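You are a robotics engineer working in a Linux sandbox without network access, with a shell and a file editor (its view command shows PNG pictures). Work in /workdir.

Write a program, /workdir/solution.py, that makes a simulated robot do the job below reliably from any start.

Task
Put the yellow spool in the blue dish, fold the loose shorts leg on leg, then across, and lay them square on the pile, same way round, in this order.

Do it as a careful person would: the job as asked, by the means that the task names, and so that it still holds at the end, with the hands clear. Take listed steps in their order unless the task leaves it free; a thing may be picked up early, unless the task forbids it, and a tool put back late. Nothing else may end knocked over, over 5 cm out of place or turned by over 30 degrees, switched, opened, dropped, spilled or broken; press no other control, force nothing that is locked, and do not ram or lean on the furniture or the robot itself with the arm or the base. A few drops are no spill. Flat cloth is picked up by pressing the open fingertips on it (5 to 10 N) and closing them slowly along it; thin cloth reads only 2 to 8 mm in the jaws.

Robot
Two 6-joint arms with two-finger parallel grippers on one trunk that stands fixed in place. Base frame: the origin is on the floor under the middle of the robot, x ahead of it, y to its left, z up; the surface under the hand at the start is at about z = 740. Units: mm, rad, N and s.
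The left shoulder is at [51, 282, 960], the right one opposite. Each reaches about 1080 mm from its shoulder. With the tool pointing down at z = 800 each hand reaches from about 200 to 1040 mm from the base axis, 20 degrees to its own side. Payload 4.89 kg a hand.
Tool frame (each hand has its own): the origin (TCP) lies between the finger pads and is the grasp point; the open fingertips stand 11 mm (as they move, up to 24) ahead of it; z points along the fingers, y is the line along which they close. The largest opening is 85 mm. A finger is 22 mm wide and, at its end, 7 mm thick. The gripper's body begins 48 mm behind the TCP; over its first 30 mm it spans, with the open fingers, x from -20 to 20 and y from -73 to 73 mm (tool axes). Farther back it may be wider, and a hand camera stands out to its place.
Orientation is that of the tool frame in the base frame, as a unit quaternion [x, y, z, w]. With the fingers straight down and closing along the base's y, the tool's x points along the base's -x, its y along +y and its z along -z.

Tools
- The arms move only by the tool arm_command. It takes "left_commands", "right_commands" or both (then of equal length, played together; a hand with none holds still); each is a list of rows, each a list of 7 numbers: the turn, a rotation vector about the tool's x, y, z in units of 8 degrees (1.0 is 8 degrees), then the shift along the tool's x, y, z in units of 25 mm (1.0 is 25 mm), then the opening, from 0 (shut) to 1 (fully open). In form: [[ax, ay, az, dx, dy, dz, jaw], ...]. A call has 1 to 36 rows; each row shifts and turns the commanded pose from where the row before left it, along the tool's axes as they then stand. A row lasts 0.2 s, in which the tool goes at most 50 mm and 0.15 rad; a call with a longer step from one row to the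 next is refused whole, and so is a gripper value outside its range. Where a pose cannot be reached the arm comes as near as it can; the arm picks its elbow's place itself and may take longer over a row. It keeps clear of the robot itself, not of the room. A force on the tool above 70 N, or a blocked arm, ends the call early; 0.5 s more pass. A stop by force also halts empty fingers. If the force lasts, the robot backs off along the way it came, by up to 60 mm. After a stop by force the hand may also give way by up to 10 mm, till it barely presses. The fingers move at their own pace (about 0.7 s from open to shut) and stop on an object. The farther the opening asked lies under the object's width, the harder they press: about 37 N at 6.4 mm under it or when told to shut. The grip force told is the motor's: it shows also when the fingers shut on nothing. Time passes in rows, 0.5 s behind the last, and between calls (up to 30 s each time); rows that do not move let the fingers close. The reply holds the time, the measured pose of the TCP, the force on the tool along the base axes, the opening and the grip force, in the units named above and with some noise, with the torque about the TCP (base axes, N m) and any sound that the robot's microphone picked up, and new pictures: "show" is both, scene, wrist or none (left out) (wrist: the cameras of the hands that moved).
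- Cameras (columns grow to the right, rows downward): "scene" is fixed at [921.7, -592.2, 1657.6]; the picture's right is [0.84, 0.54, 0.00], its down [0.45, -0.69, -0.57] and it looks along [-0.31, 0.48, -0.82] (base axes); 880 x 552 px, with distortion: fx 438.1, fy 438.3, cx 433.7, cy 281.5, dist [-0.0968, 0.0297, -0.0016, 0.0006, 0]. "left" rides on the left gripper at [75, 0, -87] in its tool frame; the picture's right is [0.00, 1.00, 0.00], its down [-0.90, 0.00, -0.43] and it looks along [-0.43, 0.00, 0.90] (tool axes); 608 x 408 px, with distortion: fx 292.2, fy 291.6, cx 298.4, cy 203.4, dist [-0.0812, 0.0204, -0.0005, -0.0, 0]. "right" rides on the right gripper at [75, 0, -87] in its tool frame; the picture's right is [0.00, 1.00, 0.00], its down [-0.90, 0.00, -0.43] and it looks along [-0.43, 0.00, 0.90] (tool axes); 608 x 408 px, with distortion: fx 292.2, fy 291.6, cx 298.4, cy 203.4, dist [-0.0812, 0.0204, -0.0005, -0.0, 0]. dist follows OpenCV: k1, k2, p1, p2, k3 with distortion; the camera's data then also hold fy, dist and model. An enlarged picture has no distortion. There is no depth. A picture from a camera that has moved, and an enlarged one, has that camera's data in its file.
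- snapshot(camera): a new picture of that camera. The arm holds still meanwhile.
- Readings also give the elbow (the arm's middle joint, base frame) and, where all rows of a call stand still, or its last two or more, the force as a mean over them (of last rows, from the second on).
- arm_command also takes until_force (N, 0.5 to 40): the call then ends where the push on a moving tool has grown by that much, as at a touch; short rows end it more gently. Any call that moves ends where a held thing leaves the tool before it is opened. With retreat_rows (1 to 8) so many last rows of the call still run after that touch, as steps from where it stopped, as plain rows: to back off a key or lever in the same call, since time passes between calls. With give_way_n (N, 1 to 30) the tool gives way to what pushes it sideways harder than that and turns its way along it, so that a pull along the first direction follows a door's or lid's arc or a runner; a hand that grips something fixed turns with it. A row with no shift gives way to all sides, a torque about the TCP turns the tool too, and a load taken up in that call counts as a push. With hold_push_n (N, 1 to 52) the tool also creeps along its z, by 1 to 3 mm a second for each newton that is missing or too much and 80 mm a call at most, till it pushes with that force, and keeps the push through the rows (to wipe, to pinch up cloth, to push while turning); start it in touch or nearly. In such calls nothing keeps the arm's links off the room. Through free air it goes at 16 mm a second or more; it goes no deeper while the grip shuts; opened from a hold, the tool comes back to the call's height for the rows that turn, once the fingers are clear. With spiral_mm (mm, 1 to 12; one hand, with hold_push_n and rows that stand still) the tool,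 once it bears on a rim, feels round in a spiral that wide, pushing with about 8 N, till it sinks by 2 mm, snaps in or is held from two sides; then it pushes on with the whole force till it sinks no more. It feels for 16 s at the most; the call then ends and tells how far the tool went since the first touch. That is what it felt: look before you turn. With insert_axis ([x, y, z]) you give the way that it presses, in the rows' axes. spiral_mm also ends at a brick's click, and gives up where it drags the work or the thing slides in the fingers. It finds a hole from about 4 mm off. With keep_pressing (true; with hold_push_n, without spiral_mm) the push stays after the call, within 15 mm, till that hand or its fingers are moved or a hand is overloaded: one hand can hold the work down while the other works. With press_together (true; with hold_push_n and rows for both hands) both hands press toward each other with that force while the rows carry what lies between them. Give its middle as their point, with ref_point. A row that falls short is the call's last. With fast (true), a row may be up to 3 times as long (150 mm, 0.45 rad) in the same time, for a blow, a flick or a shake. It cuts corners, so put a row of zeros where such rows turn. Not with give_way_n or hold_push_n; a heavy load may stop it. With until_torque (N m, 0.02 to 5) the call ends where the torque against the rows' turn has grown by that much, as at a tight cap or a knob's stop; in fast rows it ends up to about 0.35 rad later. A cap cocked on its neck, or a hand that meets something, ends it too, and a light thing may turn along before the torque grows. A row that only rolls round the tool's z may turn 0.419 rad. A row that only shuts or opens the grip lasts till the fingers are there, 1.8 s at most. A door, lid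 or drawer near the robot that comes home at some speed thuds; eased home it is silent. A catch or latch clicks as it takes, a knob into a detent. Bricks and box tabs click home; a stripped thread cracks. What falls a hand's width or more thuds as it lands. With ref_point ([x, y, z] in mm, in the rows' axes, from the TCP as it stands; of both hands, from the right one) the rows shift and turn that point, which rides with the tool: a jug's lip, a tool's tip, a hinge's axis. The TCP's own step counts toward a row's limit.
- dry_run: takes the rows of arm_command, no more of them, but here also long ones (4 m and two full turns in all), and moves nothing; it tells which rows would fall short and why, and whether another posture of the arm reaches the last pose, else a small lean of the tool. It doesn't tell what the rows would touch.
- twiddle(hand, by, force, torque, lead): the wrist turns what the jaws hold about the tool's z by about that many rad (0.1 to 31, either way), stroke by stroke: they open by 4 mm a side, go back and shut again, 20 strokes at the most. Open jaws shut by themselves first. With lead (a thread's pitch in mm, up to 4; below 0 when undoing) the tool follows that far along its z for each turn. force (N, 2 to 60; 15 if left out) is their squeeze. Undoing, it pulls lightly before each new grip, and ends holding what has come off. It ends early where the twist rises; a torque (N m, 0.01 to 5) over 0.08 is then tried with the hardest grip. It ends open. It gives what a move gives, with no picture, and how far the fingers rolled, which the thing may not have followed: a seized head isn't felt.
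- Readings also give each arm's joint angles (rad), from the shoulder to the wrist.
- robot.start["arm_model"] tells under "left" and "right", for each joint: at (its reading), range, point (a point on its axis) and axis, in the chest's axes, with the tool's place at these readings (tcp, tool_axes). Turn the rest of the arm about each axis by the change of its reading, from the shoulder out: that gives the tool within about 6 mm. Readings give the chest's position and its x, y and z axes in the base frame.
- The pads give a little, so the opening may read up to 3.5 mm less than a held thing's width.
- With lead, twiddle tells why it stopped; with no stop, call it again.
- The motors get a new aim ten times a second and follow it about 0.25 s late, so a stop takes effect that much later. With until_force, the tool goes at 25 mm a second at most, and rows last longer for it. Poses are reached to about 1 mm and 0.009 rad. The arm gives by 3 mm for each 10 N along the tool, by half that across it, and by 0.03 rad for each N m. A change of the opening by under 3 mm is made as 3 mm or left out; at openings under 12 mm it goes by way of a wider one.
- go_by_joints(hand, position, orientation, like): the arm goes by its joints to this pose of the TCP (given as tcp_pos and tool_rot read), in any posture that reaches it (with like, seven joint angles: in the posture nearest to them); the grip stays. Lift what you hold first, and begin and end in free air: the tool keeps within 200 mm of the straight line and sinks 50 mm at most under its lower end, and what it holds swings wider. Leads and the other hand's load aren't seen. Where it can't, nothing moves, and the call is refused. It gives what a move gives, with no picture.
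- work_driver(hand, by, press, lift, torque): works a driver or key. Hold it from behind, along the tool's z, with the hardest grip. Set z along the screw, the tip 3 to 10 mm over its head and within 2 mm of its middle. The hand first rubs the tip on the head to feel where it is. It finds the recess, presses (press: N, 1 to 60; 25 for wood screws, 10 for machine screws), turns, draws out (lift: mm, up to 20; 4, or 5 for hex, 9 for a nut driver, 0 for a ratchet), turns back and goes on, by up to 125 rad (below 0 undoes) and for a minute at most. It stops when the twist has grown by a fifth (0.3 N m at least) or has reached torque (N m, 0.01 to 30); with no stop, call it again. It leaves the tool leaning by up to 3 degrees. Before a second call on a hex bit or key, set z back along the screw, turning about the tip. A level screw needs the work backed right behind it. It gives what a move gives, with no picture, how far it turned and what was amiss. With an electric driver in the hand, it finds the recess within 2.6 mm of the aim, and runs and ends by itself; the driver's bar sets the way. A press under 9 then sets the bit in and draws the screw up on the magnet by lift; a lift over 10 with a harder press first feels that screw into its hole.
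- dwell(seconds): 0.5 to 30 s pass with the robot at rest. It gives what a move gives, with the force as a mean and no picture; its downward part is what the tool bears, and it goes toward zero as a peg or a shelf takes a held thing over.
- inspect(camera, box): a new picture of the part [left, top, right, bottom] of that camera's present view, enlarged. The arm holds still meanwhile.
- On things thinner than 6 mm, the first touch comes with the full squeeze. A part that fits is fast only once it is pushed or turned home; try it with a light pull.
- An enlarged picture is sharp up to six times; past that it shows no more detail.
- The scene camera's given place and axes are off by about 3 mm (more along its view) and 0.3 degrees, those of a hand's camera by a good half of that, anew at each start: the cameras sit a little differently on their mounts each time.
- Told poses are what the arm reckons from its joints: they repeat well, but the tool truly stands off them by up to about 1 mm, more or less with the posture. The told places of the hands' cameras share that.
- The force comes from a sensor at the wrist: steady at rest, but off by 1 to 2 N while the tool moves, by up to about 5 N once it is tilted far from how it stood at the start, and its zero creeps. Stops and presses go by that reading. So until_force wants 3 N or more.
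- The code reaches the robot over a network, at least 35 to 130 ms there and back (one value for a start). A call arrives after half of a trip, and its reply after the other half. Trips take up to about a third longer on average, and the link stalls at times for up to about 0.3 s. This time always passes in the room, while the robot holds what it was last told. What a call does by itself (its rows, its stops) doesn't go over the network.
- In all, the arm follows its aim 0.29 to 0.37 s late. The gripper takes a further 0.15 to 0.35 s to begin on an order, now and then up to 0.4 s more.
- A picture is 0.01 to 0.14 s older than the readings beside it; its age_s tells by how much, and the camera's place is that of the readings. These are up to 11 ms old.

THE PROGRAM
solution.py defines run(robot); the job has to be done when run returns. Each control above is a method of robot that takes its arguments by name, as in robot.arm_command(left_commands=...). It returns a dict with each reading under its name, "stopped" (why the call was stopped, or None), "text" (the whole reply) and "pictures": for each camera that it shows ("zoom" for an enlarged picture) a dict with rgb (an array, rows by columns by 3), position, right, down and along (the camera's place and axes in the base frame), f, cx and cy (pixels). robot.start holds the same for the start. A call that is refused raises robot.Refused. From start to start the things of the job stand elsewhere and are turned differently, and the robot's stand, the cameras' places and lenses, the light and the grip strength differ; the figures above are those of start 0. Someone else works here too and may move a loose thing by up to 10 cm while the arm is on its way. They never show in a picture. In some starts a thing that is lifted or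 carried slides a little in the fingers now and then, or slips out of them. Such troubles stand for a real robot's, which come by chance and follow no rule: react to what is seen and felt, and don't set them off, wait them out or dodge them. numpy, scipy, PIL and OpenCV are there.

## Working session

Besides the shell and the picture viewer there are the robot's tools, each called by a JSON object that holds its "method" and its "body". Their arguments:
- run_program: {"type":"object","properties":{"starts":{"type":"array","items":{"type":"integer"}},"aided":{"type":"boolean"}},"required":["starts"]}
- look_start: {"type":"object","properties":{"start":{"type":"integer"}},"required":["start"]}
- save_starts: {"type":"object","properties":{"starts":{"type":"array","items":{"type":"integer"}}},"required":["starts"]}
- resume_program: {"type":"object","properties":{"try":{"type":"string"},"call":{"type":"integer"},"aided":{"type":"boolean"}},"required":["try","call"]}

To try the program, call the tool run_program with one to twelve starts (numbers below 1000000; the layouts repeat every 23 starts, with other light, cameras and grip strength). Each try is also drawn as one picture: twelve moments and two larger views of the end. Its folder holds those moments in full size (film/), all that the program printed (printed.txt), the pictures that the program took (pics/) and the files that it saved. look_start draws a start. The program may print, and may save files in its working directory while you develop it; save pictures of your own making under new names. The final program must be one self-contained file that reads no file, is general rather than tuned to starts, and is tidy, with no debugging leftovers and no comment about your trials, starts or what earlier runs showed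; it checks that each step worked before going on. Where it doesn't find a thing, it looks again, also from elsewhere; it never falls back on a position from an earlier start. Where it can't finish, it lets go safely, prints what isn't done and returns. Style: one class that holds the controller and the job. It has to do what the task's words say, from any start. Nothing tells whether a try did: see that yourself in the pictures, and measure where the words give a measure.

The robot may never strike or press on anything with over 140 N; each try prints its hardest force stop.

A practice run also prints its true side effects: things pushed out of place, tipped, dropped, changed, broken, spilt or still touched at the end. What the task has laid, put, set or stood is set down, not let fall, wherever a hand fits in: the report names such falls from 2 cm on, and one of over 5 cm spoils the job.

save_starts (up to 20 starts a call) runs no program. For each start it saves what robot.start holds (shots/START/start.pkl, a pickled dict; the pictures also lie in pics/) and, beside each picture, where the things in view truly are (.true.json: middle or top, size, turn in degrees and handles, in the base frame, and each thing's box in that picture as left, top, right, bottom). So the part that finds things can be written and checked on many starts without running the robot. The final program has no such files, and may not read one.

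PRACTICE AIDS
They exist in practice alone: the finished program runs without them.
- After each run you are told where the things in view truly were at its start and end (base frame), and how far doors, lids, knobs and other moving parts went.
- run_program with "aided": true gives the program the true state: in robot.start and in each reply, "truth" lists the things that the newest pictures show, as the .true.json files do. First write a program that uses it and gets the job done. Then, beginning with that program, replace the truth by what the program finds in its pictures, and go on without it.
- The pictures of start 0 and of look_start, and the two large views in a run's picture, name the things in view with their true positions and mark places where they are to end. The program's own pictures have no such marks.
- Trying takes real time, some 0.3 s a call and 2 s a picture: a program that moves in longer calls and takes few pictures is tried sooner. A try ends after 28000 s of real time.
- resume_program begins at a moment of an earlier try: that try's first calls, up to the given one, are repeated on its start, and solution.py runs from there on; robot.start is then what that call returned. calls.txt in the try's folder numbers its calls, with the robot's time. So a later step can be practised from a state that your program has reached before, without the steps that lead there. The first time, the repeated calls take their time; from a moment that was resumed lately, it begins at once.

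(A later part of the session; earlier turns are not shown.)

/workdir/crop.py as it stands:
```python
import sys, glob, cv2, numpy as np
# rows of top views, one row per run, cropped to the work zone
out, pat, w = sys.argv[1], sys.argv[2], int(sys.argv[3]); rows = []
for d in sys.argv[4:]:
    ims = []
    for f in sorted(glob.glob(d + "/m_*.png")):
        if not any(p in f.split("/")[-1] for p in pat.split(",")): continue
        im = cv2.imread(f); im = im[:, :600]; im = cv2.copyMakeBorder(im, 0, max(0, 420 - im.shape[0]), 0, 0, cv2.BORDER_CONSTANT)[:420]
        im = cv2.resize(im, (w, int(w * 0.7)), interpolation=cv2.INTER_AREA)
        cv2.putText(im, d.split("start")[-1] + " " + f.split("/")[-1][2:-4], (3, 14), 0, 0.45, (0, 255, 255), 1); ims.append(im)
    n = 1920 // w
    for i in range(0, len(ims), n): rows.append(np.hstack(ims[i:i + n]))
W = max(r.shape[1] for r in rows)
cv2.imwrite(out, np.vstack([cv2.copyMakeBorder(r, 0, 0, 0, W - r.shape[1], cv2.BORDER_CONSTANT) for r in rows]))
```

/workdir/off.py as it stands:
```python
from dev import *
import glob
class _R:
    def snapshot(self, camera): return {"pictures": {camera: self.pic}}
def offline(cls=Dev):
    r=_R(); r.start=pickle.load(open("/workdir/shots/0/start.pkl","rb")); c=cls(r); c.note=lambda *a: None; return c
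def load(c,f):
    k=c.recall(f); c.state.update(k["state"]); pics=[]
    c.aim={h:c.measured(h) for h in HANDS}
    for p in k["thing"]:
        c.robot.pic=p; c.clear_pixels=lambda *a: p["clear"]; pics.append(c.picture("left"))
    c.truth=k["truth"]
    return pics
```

{"method": "run_program", "body": {"starts": [0,6,1,8,7,10], "aided": true}}

```text
start 0: the program ran to its end; ended at 227 s after 118 calls; force stops 0; side effects: none; picture: runs/010_start0/film.png
truly, at the start (base frame, mm): yellow spool middle [540.0, -40.0, 758.0], turned -140.0 degrees; fold dish top [848.0, -370.0, 744.0], turned -90.0 degrees; loose pinstripe shorts middle [645.0, 306.0, 776.0], its own corners (two of the hem, then the upper outer ends) [[594.0, 303.0, 741.0], [634.0, 191.0, 741.0], [743.0, 212.0, 744.0], [721.0, 361.0, 742.0]], the middle of its top edge [686.0, 239.0, 741.0], 17% lying open
truly, at the end (base frame, mm): yellow spool middle [870.0, -436.0, 762.0], turned -75.0 degrees; fold dish top [859.0, -403.0, 744.0], turned -74.0 degrees; loose pinstripe shorts middle [632.0, -521.0, 781.0], its own corners (two of the hem, then the upper outer ends) [[696.0, -291.0, 743.0], [678.0, -619.0, 777.0], [719.0, -656.0, 793.0], [769.0, -336.0, 755.0]], the middle of its top edge [735.0, -498.0, 773.0], 32% lying open; folded pinstripe shorts middle [587.0, -610.0, 764.0], turned -84.0 degrees; folded pinstripe shorts middle [571.0, -621.0, 748.0], turned -86.0 degrees

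start 6: the program crashed; ended at 229 s after 99 calls; force stops 1, the hardest at 70 N; side effects: none; picture: runs/010_start6/film.png
truly, at the start (base frame, mm): yellow spool middle [623.0, -141.0, 758.0], turned -48.0 degrees; fold dish top [798.0, -420.0, 744.0], turned -90.0 degrees; loose pinstripe shorts middle [577.0, 289.0, 776.0], its own corners (two of the hem, then the upper outer ends) [[526.0, 295.0, 741.0], [544.0, 179.0, 741.0], [655.0, 179.0, 744.0], [661.0, 329.0, 742.0]], the middle of its top edge [605.0, 216.0, 741.0], 18% lying open
truly, at the end (base frame, mm): yellow spool middle [798.0, -425.0, 762.0], turned -90.0 degrees; fold dish top [798.0, -420.0, 744.0], turned -90.0 degrees; loose pinstripe shorts middle [624.0, 82.0, 746.0], its own corners (two of the hem, then the upper outer ends) [[382.0, -224.0, 755.0], [380.0, 369.0, 748.0], [844.0, 264.0, 747.0], [846.0, -93.0, 752.0]], the middle of its top edge [845.0, 80.0, 745.0], 76% lying open; folded pinstripe shorts middle [536.0, -649.0, 764.0], turned -96.0 degrees
Traceback (most recent call last):
  File "solution.py", line 9, in run
    j.finish()
    ~~~~~~~~^^
  File "/workdir/dev.py", line 72, in finish
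    if stage <= 0: (self.fold_leg_on_leg if self.P['classic'] else self.halve_hanging)(*self.spread())
                   ~~~~~~~~~~~~~~~~~~~~~~~~~~~~~~~~~~~~~~~~~~~~~~~~~~~~~~~~~~~~~~~~~~~^^^^^^^^^^^^^^^^
TypeError: job.Job.fold_leg_on_leg() argument after * must be an iterable, not NoneType

start 1: the program ran to its end; ended at 222 s after 118 calls; force stops 0; side effects: none; picture: runs/010_start1/film.png
truly, at the start (base frame, mm): yellow spool middle [432.0, -47.0, 758.0], turned 99.0 degrees; fold dish top [698.0, -320.0, 744.0], turned -90.0 degrees; loose pinstripe shorts middle [459.0, 385.0, 776.0], its own corners (two of the hem, then the upper outer ends) [[408.0, 389.0, 741.0], [432.0, 273.0, 741.0], [543.0, 279.0, 744.0], [541.0, 429.0, 742.0]], the middle of its top edge [491.0, 313.0, 741.0], 17% lying open; blue dish middle [698.0, -320.0, 751.0], turned -90.0 degrees
truly, at the end (base frame, mm): yellow spool middle [698.0, -355.0, 762.0], turned -90.0 degrees; fold dish top [698.0, -320.0, 744.0], turned -90.0 degrees; loose pinstripe shorts middle [472.0, -462.0, 782.0], its own corners (two of the hem, then the upper outer ends) [[508.0, -552.0, 786.0], [614.0, -301.0, 742.0], [653.0, -387.0, 742.0], [548.0, -569.0, 783.0]], the middle of its top edge [564.0, -519.0, 773.0], 31% lying open; folded pinstripe shorts middle [435.0, -541.0, 764.0], turned -82.0 degrees; folded pinstripe shorts middle [420.0, -552.0, 748.0], turned -84.0 degrees

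start 8: the program crashed; ended at 271 s after 113 calls; force stops 0; side effects: suit shorts is still touched; picture: runs/010_start8/film.png
truly, at the start (base frame, mm): yellow spool middle [357.0, -123.0, 758.0], turned 108.0 degrees; fold dish top [588.0, -161.0, 744.0], turned -179.0 degrees; loose pinstripe shorts middle [555.0, 299.0, 776.0], its own corners (two of the hem, then the upper outer ends) [[504.0, 300.0, 741.0], [536.0, 186.0, 741.0], [646.0, 199.0, 744.0], [634.0, 349.0, 742.0]], the middle of its top edge [592.0, 230.0, 741.0], 17% lying open; blue dish middle [588.0, -161.0, 751.0], turned -179.0 degrees
truly, at the end (base frame, mm): yellow spool middle [592.0, -161.0, 762.0], turned 1.0 degrees; fold dish top [588.0, -161.0, 744.0], turned -179.0 degrees; loose pinstripe shorts middle [688.0, 44.0, 802.0], its own corners (two of the hem, then the upper outer ends) [[426.0, -48.0, 753.0], [579.0, 293.0, 768.0], [880.0, -16.0, 825.0], [868.0, -20.0, 807.0]], the middle of its top edge [852.0, 11.0, 980.0], 48% lying open; blue dish middle [588.0, -161.0, 751.0], turned -179.0 degrees
Traceback (most recent call last):
  File "solution.py", line 9, in run
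    j.finish()
    ~~~~~~~~^^
  File "/workdir/dev.py", line 72, in finish
    if stage <= 0: (self.fold_leg_on_leg if self.P['classic'] else self.halve_hanging)(*self.spread())
                   ~~~~~~~~~~~~~~~~~~~~~~~~~~~~~~~~~~~~~~~~~~~~~~~~~~~~~~~~~~~~~~~~~~~^^^^^^^^^^^^^^^^
  File "/workdir/job.py", line 1004, in halve_hanging
    self.fold_hanging({"left": waist, "right": bridge}, heading(across), (46, 46 if span < 250 else min(85, slit + 40)), 280, footprint,
    ~~~~~~~~~~~~~~~~~^^^^^^^^^^^^^^^^^^^^^^^^^^^^^^^^^^^^^^^^^^^^^^^^^^^^^^^^^^^^^^^^^^^^^^^^^^^^^^^^^^^^^^^^^^^^^^^^^^^^^^^^^^^^^^^^^^^
  File "/workdir/job.py", line 982, in fold_hanging
    self.move(*lift)
    ~~~~~~~~~^^^^^^^
  File "/workdir/job.py", line 337, in move
    raise RuntimeError(stopped or "a hand fell short")
RuntimeError: stopped in row 5 (right hand): the held thing left the tool; the commanded pose is now the measured one

start 7: the program ran to its end; ended at 247 s after 120 calls; force stops 0; side effects: none; picture: runs/010_start7/film.png
truly, at the start (base frame, mm): yellow spool middle [759.0, -353.0, 758.0], turned -121.0 degrees; fold dish top [898.0, -620.0, 744.0], turned -90.0 degrees; loose pinstripe shorts middle [673.0, -33.0, 776.0], its own corners (two of the hem, then the upper outer ends) [[628.0, -10.0, 741.0], [606.0, -126.0, 741.0], [710.0, -163.0, 744.0], [767.0, -24.0, 742.0]], the middle of its top edge [675.0, -111.0, 741.0], 17% lying open; folded pinstripe shorts middle [604.0, -709.0, 764.0], turned -88.0 degrees; folded pinstripe shorts middle [585.0, -723.0, 748.0], turned -91.0 degrees
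truly, at the end (base frame, mm): yellow spool middle [898.0, -620.0, 762.0], turned -90.0 degrees; fold dish top [898.0, -620.0, 744.0], turned -90.0 degrees; loose pinstripe shorts middle [646.0, -623.0, 782.0], its own corners (two of the hem, then the upper outer ends) [[701.0, -720.0, 774.0], [746.0, -492.0, 741.0], [820.0, -483.0, 774.0], [716.0, -765.0, 792.0]], the middle of its top edge [745.0, -628.0, 802.0], 30% lying open; folded pinstripe shorts middle [604.0, -709.0, 764.0], turned -88.0 degrees; folded pinstripe shorts middle [585.0, -723.0, 748.0], turned -91.0 degrees

start 10: the program crashed; ended at 350 s after 137 calls; force stops 1, the hardest at 70 N; side effects: none; picture: runs/010_start10/film.png
truly, at the start (base frame, mm): yellow spool middle [592.0, -184.0, 758.0], turned -114.0 degrees; fold dish top [748.0, -570.0, 744.0], turned -90.0 degrees; loose pinstripe shorts middle [543.0, 2.0, 776.0], its own corners (two of the hem, then the upper outer ends) [[492.0, -2.0, 741.0], [533.0, -113.0, 741.0], [642.0, -91.0, 744.0], [618.0, 58.0, 742.0]], the middle of its top edge [585.0, -64.0, 741.0], 17% lying open; blue dish middle [748.0, -570.0, 751.0], turned -90.0 degrees; folded pinstripe shorts middle [491.0, -746.0, 764.0], turned -78.0 degrees; folded pinstripe shorts middle [477.0, -755.0, 748.0], turned -81.0 degrees
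truly, at the end (base frame, mm): yellow spool middle [747.0, -571.0, 762.0], turned -90.0 degrees; fold dish top [748.0, -570.0, 744.0], turned -90.0 degrees; loose pinstripe shorts middle [492.0, -44.0, 748.0], its own corners (two of the hem, then the upper outer ends) [[789.0, -135.0, 753.0], [378.0, 311.0, 759.0], [610.0, -60.0, 742.0], [360.0, -315.0, 744.0]], the middle of its top edge [495.0, -203.0, 741.0], 57% lying open; folded pinstripe shorts middle [491.0, -746.0, 764.0], turned -78.0 degrees
Traceback (most recent call last):
  File "solution.py", line 9, in run
    j.finish()
    ~~~~~~~~^^
  File "/workdir/dev.py", line 72, in finish
    if stage <= 0: (self.fold_leg_on_leg if self.P['classic'] else self.halve_hanging)(*self.spread())
                   ~~~~~~~~~~~~~~~~~~~~~~~~~~~~~~~~~~~~~~~~~~~~~~~~~~~~~~~~~~~~~~~~~~~^^^^^^^^^^^^^^^^
TypeError: job.Job.halve_hanging() argument after * must be an iterable, not NoneType
```

```bash
cd /workdir; python3 crop.py v/s.jpg fit,end 320 runs/010_start{0,1,6,7,8,10}; for n in 0 6; do echo == $n; grep -v " cmd\|truth\|kept" runs/010_start$n/log.txt | cut -c1-250; done
```

```text
== 0
[    9    2.4] [[350.0, -946.0], [1108.0, 646.0]] False
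[   15    4.1] [[350.0, -946.0], [1106.0, 648.0]] False
[   24    6.3] [[348.0, -946.0], [1106.0, 648.0]] True
[   39   14.7] spool (array([540.8, -40.5]), 130.1561659044574) dish (array([ 850. , -370.6]), 89.87612915039062)
[   66   25.2] over dish 1202 748 0
[   80   32.5] spool (array([ 852.4, -367.4]), 179.62458091942008) dish (array([ 849.8, -370.8]), 89.70893096923828)
[   95   38.7] fit (array([784.4,  20.9]), 101.96823693046487, np.float64(279.20620086097614)) area 41016
[   96   38.7] edges []
[  365   53.5] trail left [498. 510.] 90.0 0.0
[  840   76.8] trail right [ 618. -450.] -90.0 0.0
[ 1084  105.2] lay [423.  75.] 0 span 590
[ 1204  116.8] fit (array([888.8,  57.6]), 179.0435585845108, np.float64(117.31910602098127)) area 183364
[ 1205  116.8] edges [('waist', np.float64(1.26), [[868.0, -110.0], [861.0, 246.0]], (356, 0.01, np.float64(0.9), -87, 83, 77)), ('seam', np.float64(1.07), [[411.0, -205.0], [868.0, -110.0]], (467, 0.05, np.float64(0.81), -9, 78, 83)), ('seam', np.fl
[ 1337  133.4] lay [848. 100.] 15 span 283.35528140056084
[ 1445  146.1] fit (array([859.1,  91.3]), -167.76040936763997, np.float64(19.697722901660782)) area 213556
[ 1445  146.1] halving {'left': (array([794., 252., 766.]), 12, 0), 'right': (array([383., 281., 768.]), 12, 13)}
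[ 1616  170.3] fit (array([865.9,  74.2]), -169.19776066479807, np.float64(24.364595590805944)) area 109960
[ 1616  170.3] fold_hanging [523.   0.] 0 32 {'left': (array([604.,  -5., 766.]), -79, 0), 'right': (array([ 640., -193.,  766.]), -259, 0)}
[ 1846  193.2] fit (array([516.6, 127.2]), 0.8129797715892112, np.float64(24.85227904229683)) area 72248
[ 1850  196.4] transfer [525.   2. 774.] -269 [ 453.8 -600.2] 32
== 6
[    8    2.4] [[296.0, -1002.0], [1052.0, 598.0]] False
[   15    4.4] [[296.0, -1000.0], [1054.0, 596.0]] False
[   23    7.0] [[294.0, -1000.0], [1054.0, 596.0]] True
[   38   15.1] spool (array([ 621. , -142.7]), -138.5141403804936) dish (array([ 796.5, -422.6]), 90.02031711861491)
[   63   25.3] over dish 1202 766 0
[   81   33.2] spool (array([ 797.6, -426.9]), -178.94342938528638) dish (array([ 796.8, -422.4]), 90.07491589337587)
[   98   40.3] fit (array([677.4,  -8.4]), 94.28471677995475, np.float64(284.0884984257108)) area 40468
[   98   40.3] edges []
[  323   54.2] trail left [534. 510.] 90.0 0.0
[  811   78.4] trail right [ 534. -450.] -90.0 0.0
[ 1068  107.8] lay [394.  75.] 0 span 590
[ 1187  120.3] fit (array([816.8,  40.8]), 179.03361691894125, np.float64(146.13747862828876)) area 144128
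[ 1188  120.3] edges [('seam', np.float64(1.07), [[402.0, -239.0], [848.0, -72.0]], (476, 0.03, np.float64(0.9), 17, 102, 87))]
[ 1228  130.3] ERROR stopped in row 5 (left hand): the force on the tool passed its limit at 70 N (the readings are from after the stop); the commanded pose is now the measured one
[ 1326  142.2] fit (array([815.5,  44.6]), 179.85714470560288, np.float64(143.9845411026837)) area 143052
[ 1327  142.2] edges [('seam', np.float64(1.08), [[405.0, -240.0], [847.0, -76.0]], (471, 0.03, np.float64(0.91), 18, 100, 90))]
[ 1469  159.1] lay [394.  75.] 0 span 590
[ 1551  170.8] fit (array([843.4,  64.3]), 178.31073123214514, np.float64(110.28251375403438)) area 176156
[ 1552  170.8] edges [('waist', np.float64(1.17), [[796.0, -120.0], [813.0, 235.0]], (355, 0.01, np.float64(0.92), 84, 83, 60)), ('seam', np.float64(0.83), [[813.0, 235.0], [362.0, 389.0]], (477, 0.02, np.float64(0.72), 19, 60, 138))]
[ 1656  187.1] lay [844.  75.] 10 span 281.21654516987786
[ 1761  201.0] fit (array([856.2,  75.1]), -171.70706146724052, np.float64(17.582991251148137)) area 219088
[ 1762  201.0] not foldable
[ 1762  201.0] edges [('waist', np.float64(1.15), [[888.0, -85.0], [820.0, 246.0]], (338, 0.02, np.float64(0.91), 86, 88, 62)), ('seam', np.float64(1.12), [[438.0, -276.0], [888.0, -85.0]], (488, 0.02, np.float64(0.9), -14, 85, 88)), ('seam', np.floa
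[ 1887  219.9] lay [394.  75.] 0 span 590
```

View /workdir/v/s.jpg

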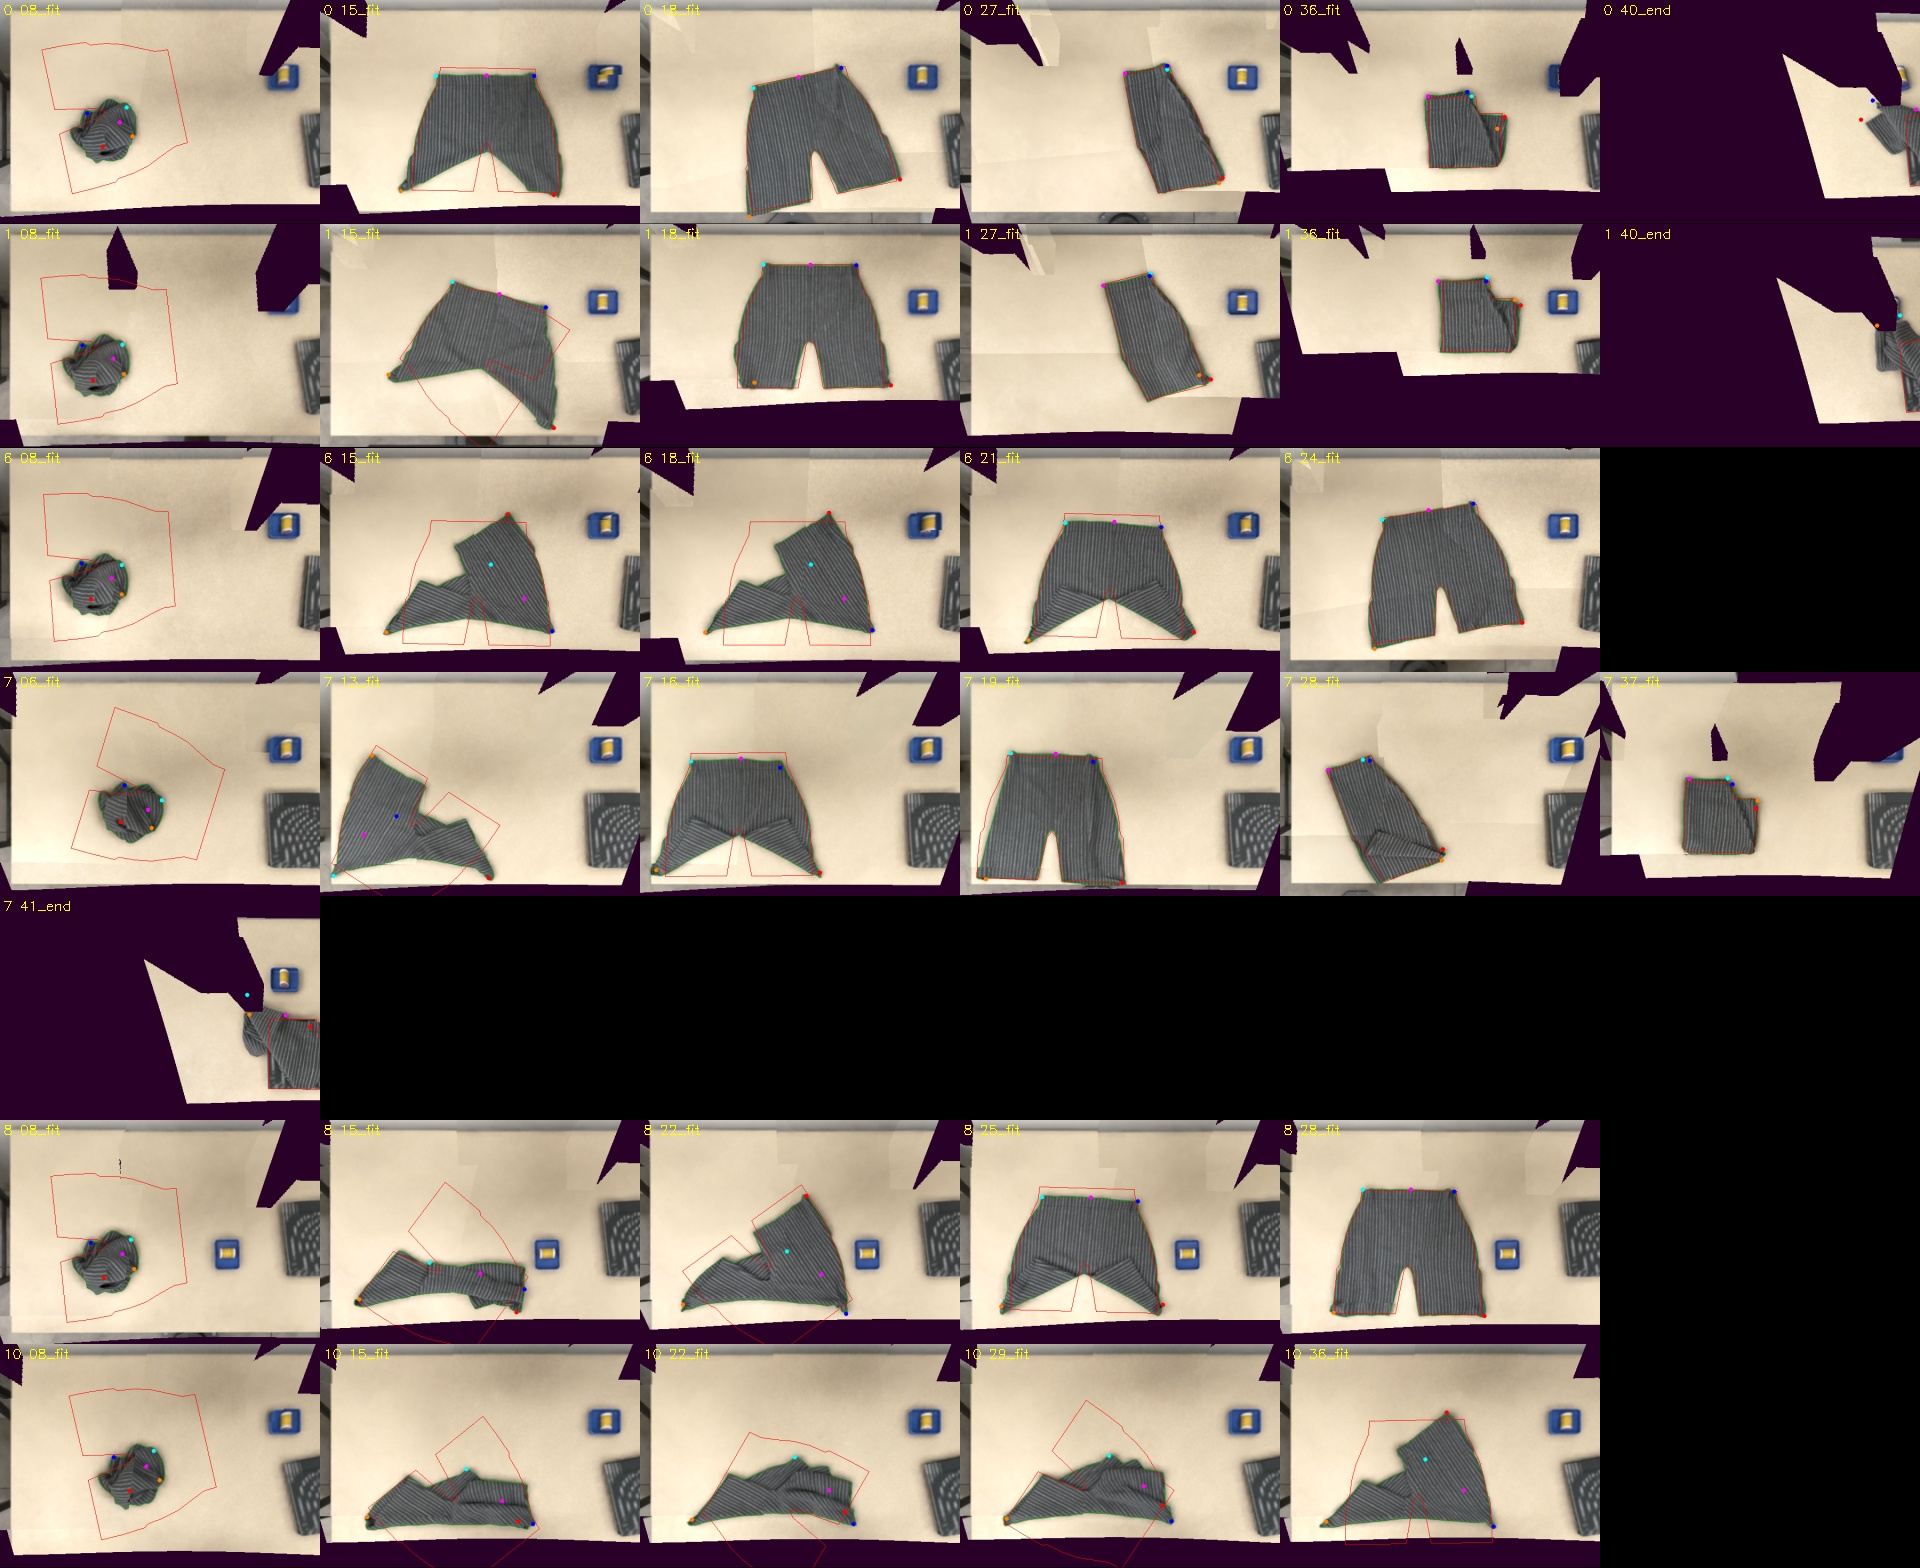

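```bash
cd /workdir && ls runs/010_start1 | tr '\n' ' '; for n in 0 1 7; do echo == $n; grep -A12 "transfer" runs/010_start$n/log.txt | cut -c1-200; done; cat > peeks.py <<'EOF'
import sys,glob,cv2,numpy as np
out,h=sys.argv[1],int(sys.argv[2]); ims=[]
for pat in sys.argv[3:]:
    for f in sorted(glob.glob(pat)):
        im=cv2.imread(f)
        if "scene" in f: im=im[60:460,120:716]
        im=cv2.resize(im,(int(h*1.49),h),interpolation=cv2.INTER_AREA); im=(255*(im/255.)**0.75).astype(np.uint8); cv2.putText(im,f[5:-4].replace("start",""),(3,14),0,0.45,(255,0,0),1); ims.append(im)
n=1920//ims[0].shape[1]; ims+=[np.zeros_like(ims[0])]*(-len(ims)%min(n,len(ims)))
cv2.imwrite(out,np.vstack([np.hstack(ims[i:i+n]) for i in range(0,len(ims),n)]))
EOF
python3 peeks.py v/s.jpg 320 'runs/010_start1/p_*scene*' 'runs/010_start1/p_38*' runs/010_start0/p_3[78]* runs/010_start7/p_3[89]*
```

```text
calls.txt film film.png k_04_pile.pkl k_06_look.pkl k_09_tail.pkl k_11_tail.pkl k_13_look.pkl k_16_look.pkl k_25_look.pkl k_34_look.pkl k_39_end.pkl log.txt m_01_survey.png m_02_survey.png m_03_survey.png m_05_pile.png m_07_look.png m_08_fit.png m_10_tail.png m_12_tail.png m_14_look.png m_15_fit.png m_17_look.png m_18_fit.png m_26_look.png m_27_fit.png m_35_look.png m_36_fit.png m_40_end.png p_19_pinched_scene.jpg p_20_pinched_left.jpg p_21_pinched_right.jpg p_22_hung_scene.jpg p_23_hung_left.jpg p_24_hung_right.jpg p_28_pinched_scene.jpg p_29_pinched_left.jpg p_30_pinched_right.jpg p_31_hung_scene.jpg p_32_hung_left.jpg p_33_hung_right.jpg p_37_hung_scene.jpg p_38_hung_right.jpg pics printed.txt solution.py == 0
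[ 1850  196.4] transfer [525.   2. 774.] -269 [ 453.8 -600.2] 32
[ 1855  199.4]  cmd 11  R[526, 3, 842] g45.5 F[-0.1, -0.2, 1.3] miss 3  
[ 1862  200.7]  cmd 3  R[525, 3, 772] g46.0 F[0.5, 0.1, 2.4] miss 2  
[ 1976  208.7]  cmd 5 {'hold_push_n': 7.0} R[525, 3, 772] g7.3 F[-1.3, -1.4, 7.6] miss 2  
[ 1990  210.5]  cmd 2  R[526, 2, 799] g3.6 F[-0.3, -0.1, -0.2] miss 3  
[ 2031  217.4]  cmd 31  R[767, -583, 1053] g3.6 F[-0.3, 1.3, -1.3] miss 5  
[ 2064  221.2]  cmd 15  R[457, -602, 805] g3.6 F[2.1, 0.2, 0.8] miss 4  
[ 2074  223.4]  cmd 5  R[435, -602, 883] g21.6 F[-0.6, -0.3, -0.1] miss 4  
[ 2077  226.7]  cmd 13  R[642, -598, 1138] g85.3 F[-0.6, -0.2, -0.3] miss 5  
[ 2078  226.7] kept 39 end
[ 2078  226.7] truth end [[696.0, -291.0, 743.0], [678.0, -619.0, 777.0], [719.0, -656.0, 793.0], [769.0, -336.0, 755.0]] [735.0, -498.0, 773.0] 0.32 816.0
== 1
[ 1881  197.7] transfer [524.   2. 774.] -270 [ 300.  -536.4] 0
[ 1886  200.6]  cmd 11  R[524, 4, 842] g45.9 F[0.6, -0.2, 0.1] miss 3  
[ 1893  201.9]  cmd 3  R[524, 3, 772] g45.9 F[-0.3, 0.1, 2.2] miss 2  
[ 1948  205.4]  cmd 5 {'hold_push_n': 7.0} R[524, 3, 773] g3.7 F[0.0, 0.2, 5.5] miss 1  
[ 1962  206.5]  cmd 2  R[524, 3, 801] g3.7 F[0.3, 0.1, -1.1] miss 2  
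[ 2004  212.8]  cmd 28  R[611, -507, 1055] g3.7 F[-0.4, 0.3, -1.4] miss 3  
[ 2035  216.6]  cmd 15  R[301, -536, 807] g3.7 F[2.4, 0.6, 0.3] miss 1  
[ 2048  218.5]  cmd 4  R[301, -536, 891] g21.5 F[0.6, -0.6, -0.6] miss 2  
[ 2051  221.5]  cmd 12  R[485, -530, 1139] g85.1 F[0.2, -0.5, 0.3] miss 4  
[ 2052  221.5] kept 39 end
[ 2052  221.5] truth end [[508.0, -552.0, 786.0], [614.0, -301.0, 742.0], [653.0, -387.0, 742.0], [548.0, -569.0, 783.0]] [564.0, -519.0, 773.0] 0.31 829.0
== 7
[ 2072  222.1] transfer [516.   4. 774.] 89 [ 466.2 -688.6] 32
[ 2076  225.1]  cmd 11  R[516, 3, 842] g46.5 F[-0.2, 0.1, 0.4] miss 2  
[ 2079  226.4]  cmd 3  R[516, 2, 773] g46.5 F[-0.6, 0.4, 2.0] miss 2  
[ 2100  229.1]  cmd 5 {'hold_push_n': 7.0} R[516, 2, 771] g3.6 F[-0.9, 0.3, 7.3] miss 3  
[ 2108  230.2]  cmd 2  R[516, 2, 798] g3.6 F[0.6, 0.3, -0.5] miss 3  
[ 2156  237.7]  cmd 34  R[778, -690, 1054] g3.6 F[-0.1, 1.0, -2.0] miss 3  
[ 2190  241.6]  cmd 15  R[468, -688, 805] g3.6 F[1.7, 1.7, -0.8] miss 3  
[ 2204  243.7]  cmd 5  R[446, -689, 883] g21.6 F[-0.9, 1.5, -1.0] miss 3  
[ 2209  247.2]  cmd 12  R[651, -698, 1139] g85.2 F[0.2, -0.2, 0.3] miss 3  
[ 2210  247.2] kept 40 end
[ 2210  247.2] truth end [[701.0, -720.0, 774.0], [746.0, -492.0, 741.0], [820.0, -483.0, 774.0], [716.0, -765.0, 792.0]] [745.0, -628.0, 802.0] 0.3 820.0
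```

View /workdir/v/s.jpg

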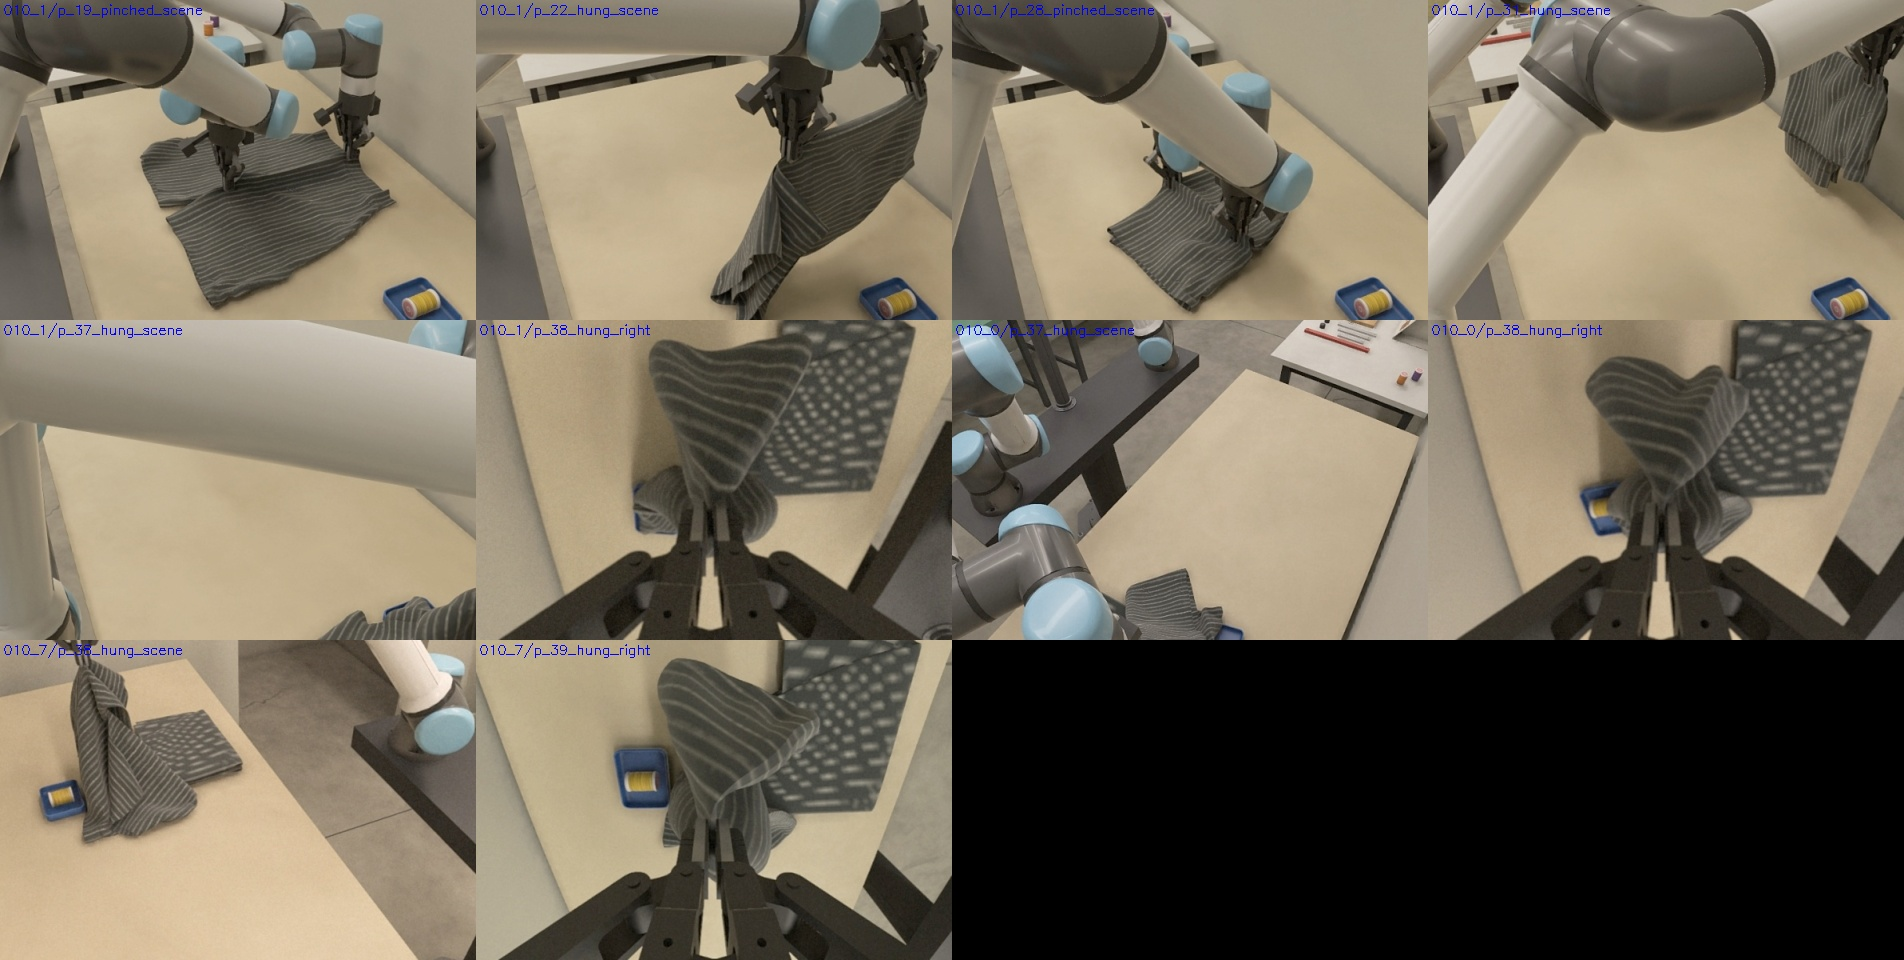

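```bash
cd /workdir && for n in 0 1 7 8; do echo == $n; grep -A8 "fold_hanging" runs/010_start$n/log.txt | grep "fold_h\|hold_push\|cmd 2 " | cut -c1-230; done; python3 zoom.py v/s.jpg 290 480 'runs/010_start0/k_25*' 'runs/010_start1/k_25*' 'runs/010_start7/k_26*' 'runs/010_start7/k_17*' 'runs/010_start0/k_34*' 'runs/010_start1/k_34*' 'runs/010_start7/k_35*' 'runs/010_start7/k_04*@604,-709,772'
```

```text
== 0
[ 1616  170.3] fold_hanging [523.   0.] 0 32 {'left': (array([604.,  -5., 766.]), -79, 0), 'right': (array([ 640., -193.,  766.]), -259, 0)}
[ 1680  180.3]  cmd 5 {'hold_push_n': 7.0} L[604, -5, 770] g7.3 F[0.4, -2.1, 8.6] R[640, -193, 769] g7.5 F[1.0, 1.3, 6.5] miss 4  
[ 1696  181.4]  cmd 2  L[604, -4, 795] g6.8 F[0.2, -2.0, -0.6] R[640, -193, 795] g7.5 F[-0.7, 1.5, 0.0] miss 5  
== 1
[ 1448  146.9] fold_hanging [600. 150.] -75 32 {'left': (array([818.,  96., 766.]), 0, 0), 'right': (array([523., 101., 766.]), 0, 0)}
[ 1514  156.7]  cmd 5 {'hold_push_n': 7.0} L[817, 96, 768] g7.8 F[0.0, -1.2, 7.0] R[523, 101, 767] g3.3 F[1.0, 1.7, 6.3] miss 2  
[ 1525  157.8]  cmd 2  L[816, 97, 793] g7.0 F[0.0, 0.1, -1.6] R[522, 100, 793] g3.3 F[-0.2, -0.4, -1.1] miss 5  
[ 1629  171.5] fold_hanging [525.   0.] 0 32 {'left': (array([512., 105., 766.]), -76, 0), 'right': (array([562., -92., 766.]), -256, 0)}
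[ 1702  180.1]  cmd 5 {'hold_push_n': 7.0} L[513, 105, 772] g8.9 F[1.7, -0.5, 10.7] R[561, -93, 769] g7.0 F[-0.1, 1.4, 5.6] miss 6  
[ 1717  181.1]  cmd 2  L[511, 106, 796] g7.0 F[0.3, -1.6, -1.0] R[561, -93, 796] g6.7 F[-0.4, 0.5, -0.8] miss 6  
== 7
[ 1625  162.1] fold_hanging [642. 200.] -70 32 {'left': (array([847.,  89., 766.]), -2, 0), 'right': (array([532., 101., 766.]), -2, 0)}
[ 1755  176.3]  cmd 5 {'hold_push_n': 7.0} L[848, 91, 768] g8.4 F[-2.2, 0.8, 6.0] R[534, 99, 772] g2.1 F[2.4, 1.0, 7.0] miss 6  
[ 1770  177.4]  cmd 2  L[848, 91, 795] g8.1 F[-0.3, 0.2, -1.0] R[532, 98, 798] g2.1 F[0.4, 0.5, -0.3] miss 4  
[ 1883  192.0] fold_hanging [517.   0.] 0 32 {'left': (array([570., 145., 766.]), -68, 0), 'right': (array([647., -47., 766.]), -248, 0)}
[ 1974  204.4]  cmd 5 {'hold_push_n': 7.0} L[569, 144, 769] g4.5 F[-1.8, -1.2, 7.4] R[645, -47, 769] g8.7 F[-1.8, 0.2, 7.5] miss 4  
[ 1985  205.5]  cmd 2  L[568, 144, 796] g3.9 F[0.4, -0.1, 0.1] R[645, -48, 796] g8.7 F[-0.4, 1.3, -0.8] miss 3  
== 8
[ 2234  253.4] fold_hanging [596. 225.] -75 32 {'left': (array([805., 205., 766.]), -1, 0), 'right': (array([500., 215., 766.]), -1, 0)}
[ 2292  267.7]  cmd 5 {'hold_push_n': 7.0} L[804, 210, 768] g5.3 F[-2.4, -1.2, 8.2] R[501, 214, 766] g1.3 F[-0.7, 0.5, 7.1] miss 5  
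[ 2299  268.8]  cmd 2  L[804, 210, 794] g5.3 F[-0.9, -0.5, -0.8] R[500, 214, 793] g1.3 F[-0.4, 0.2, -0.2] miss 4  
```

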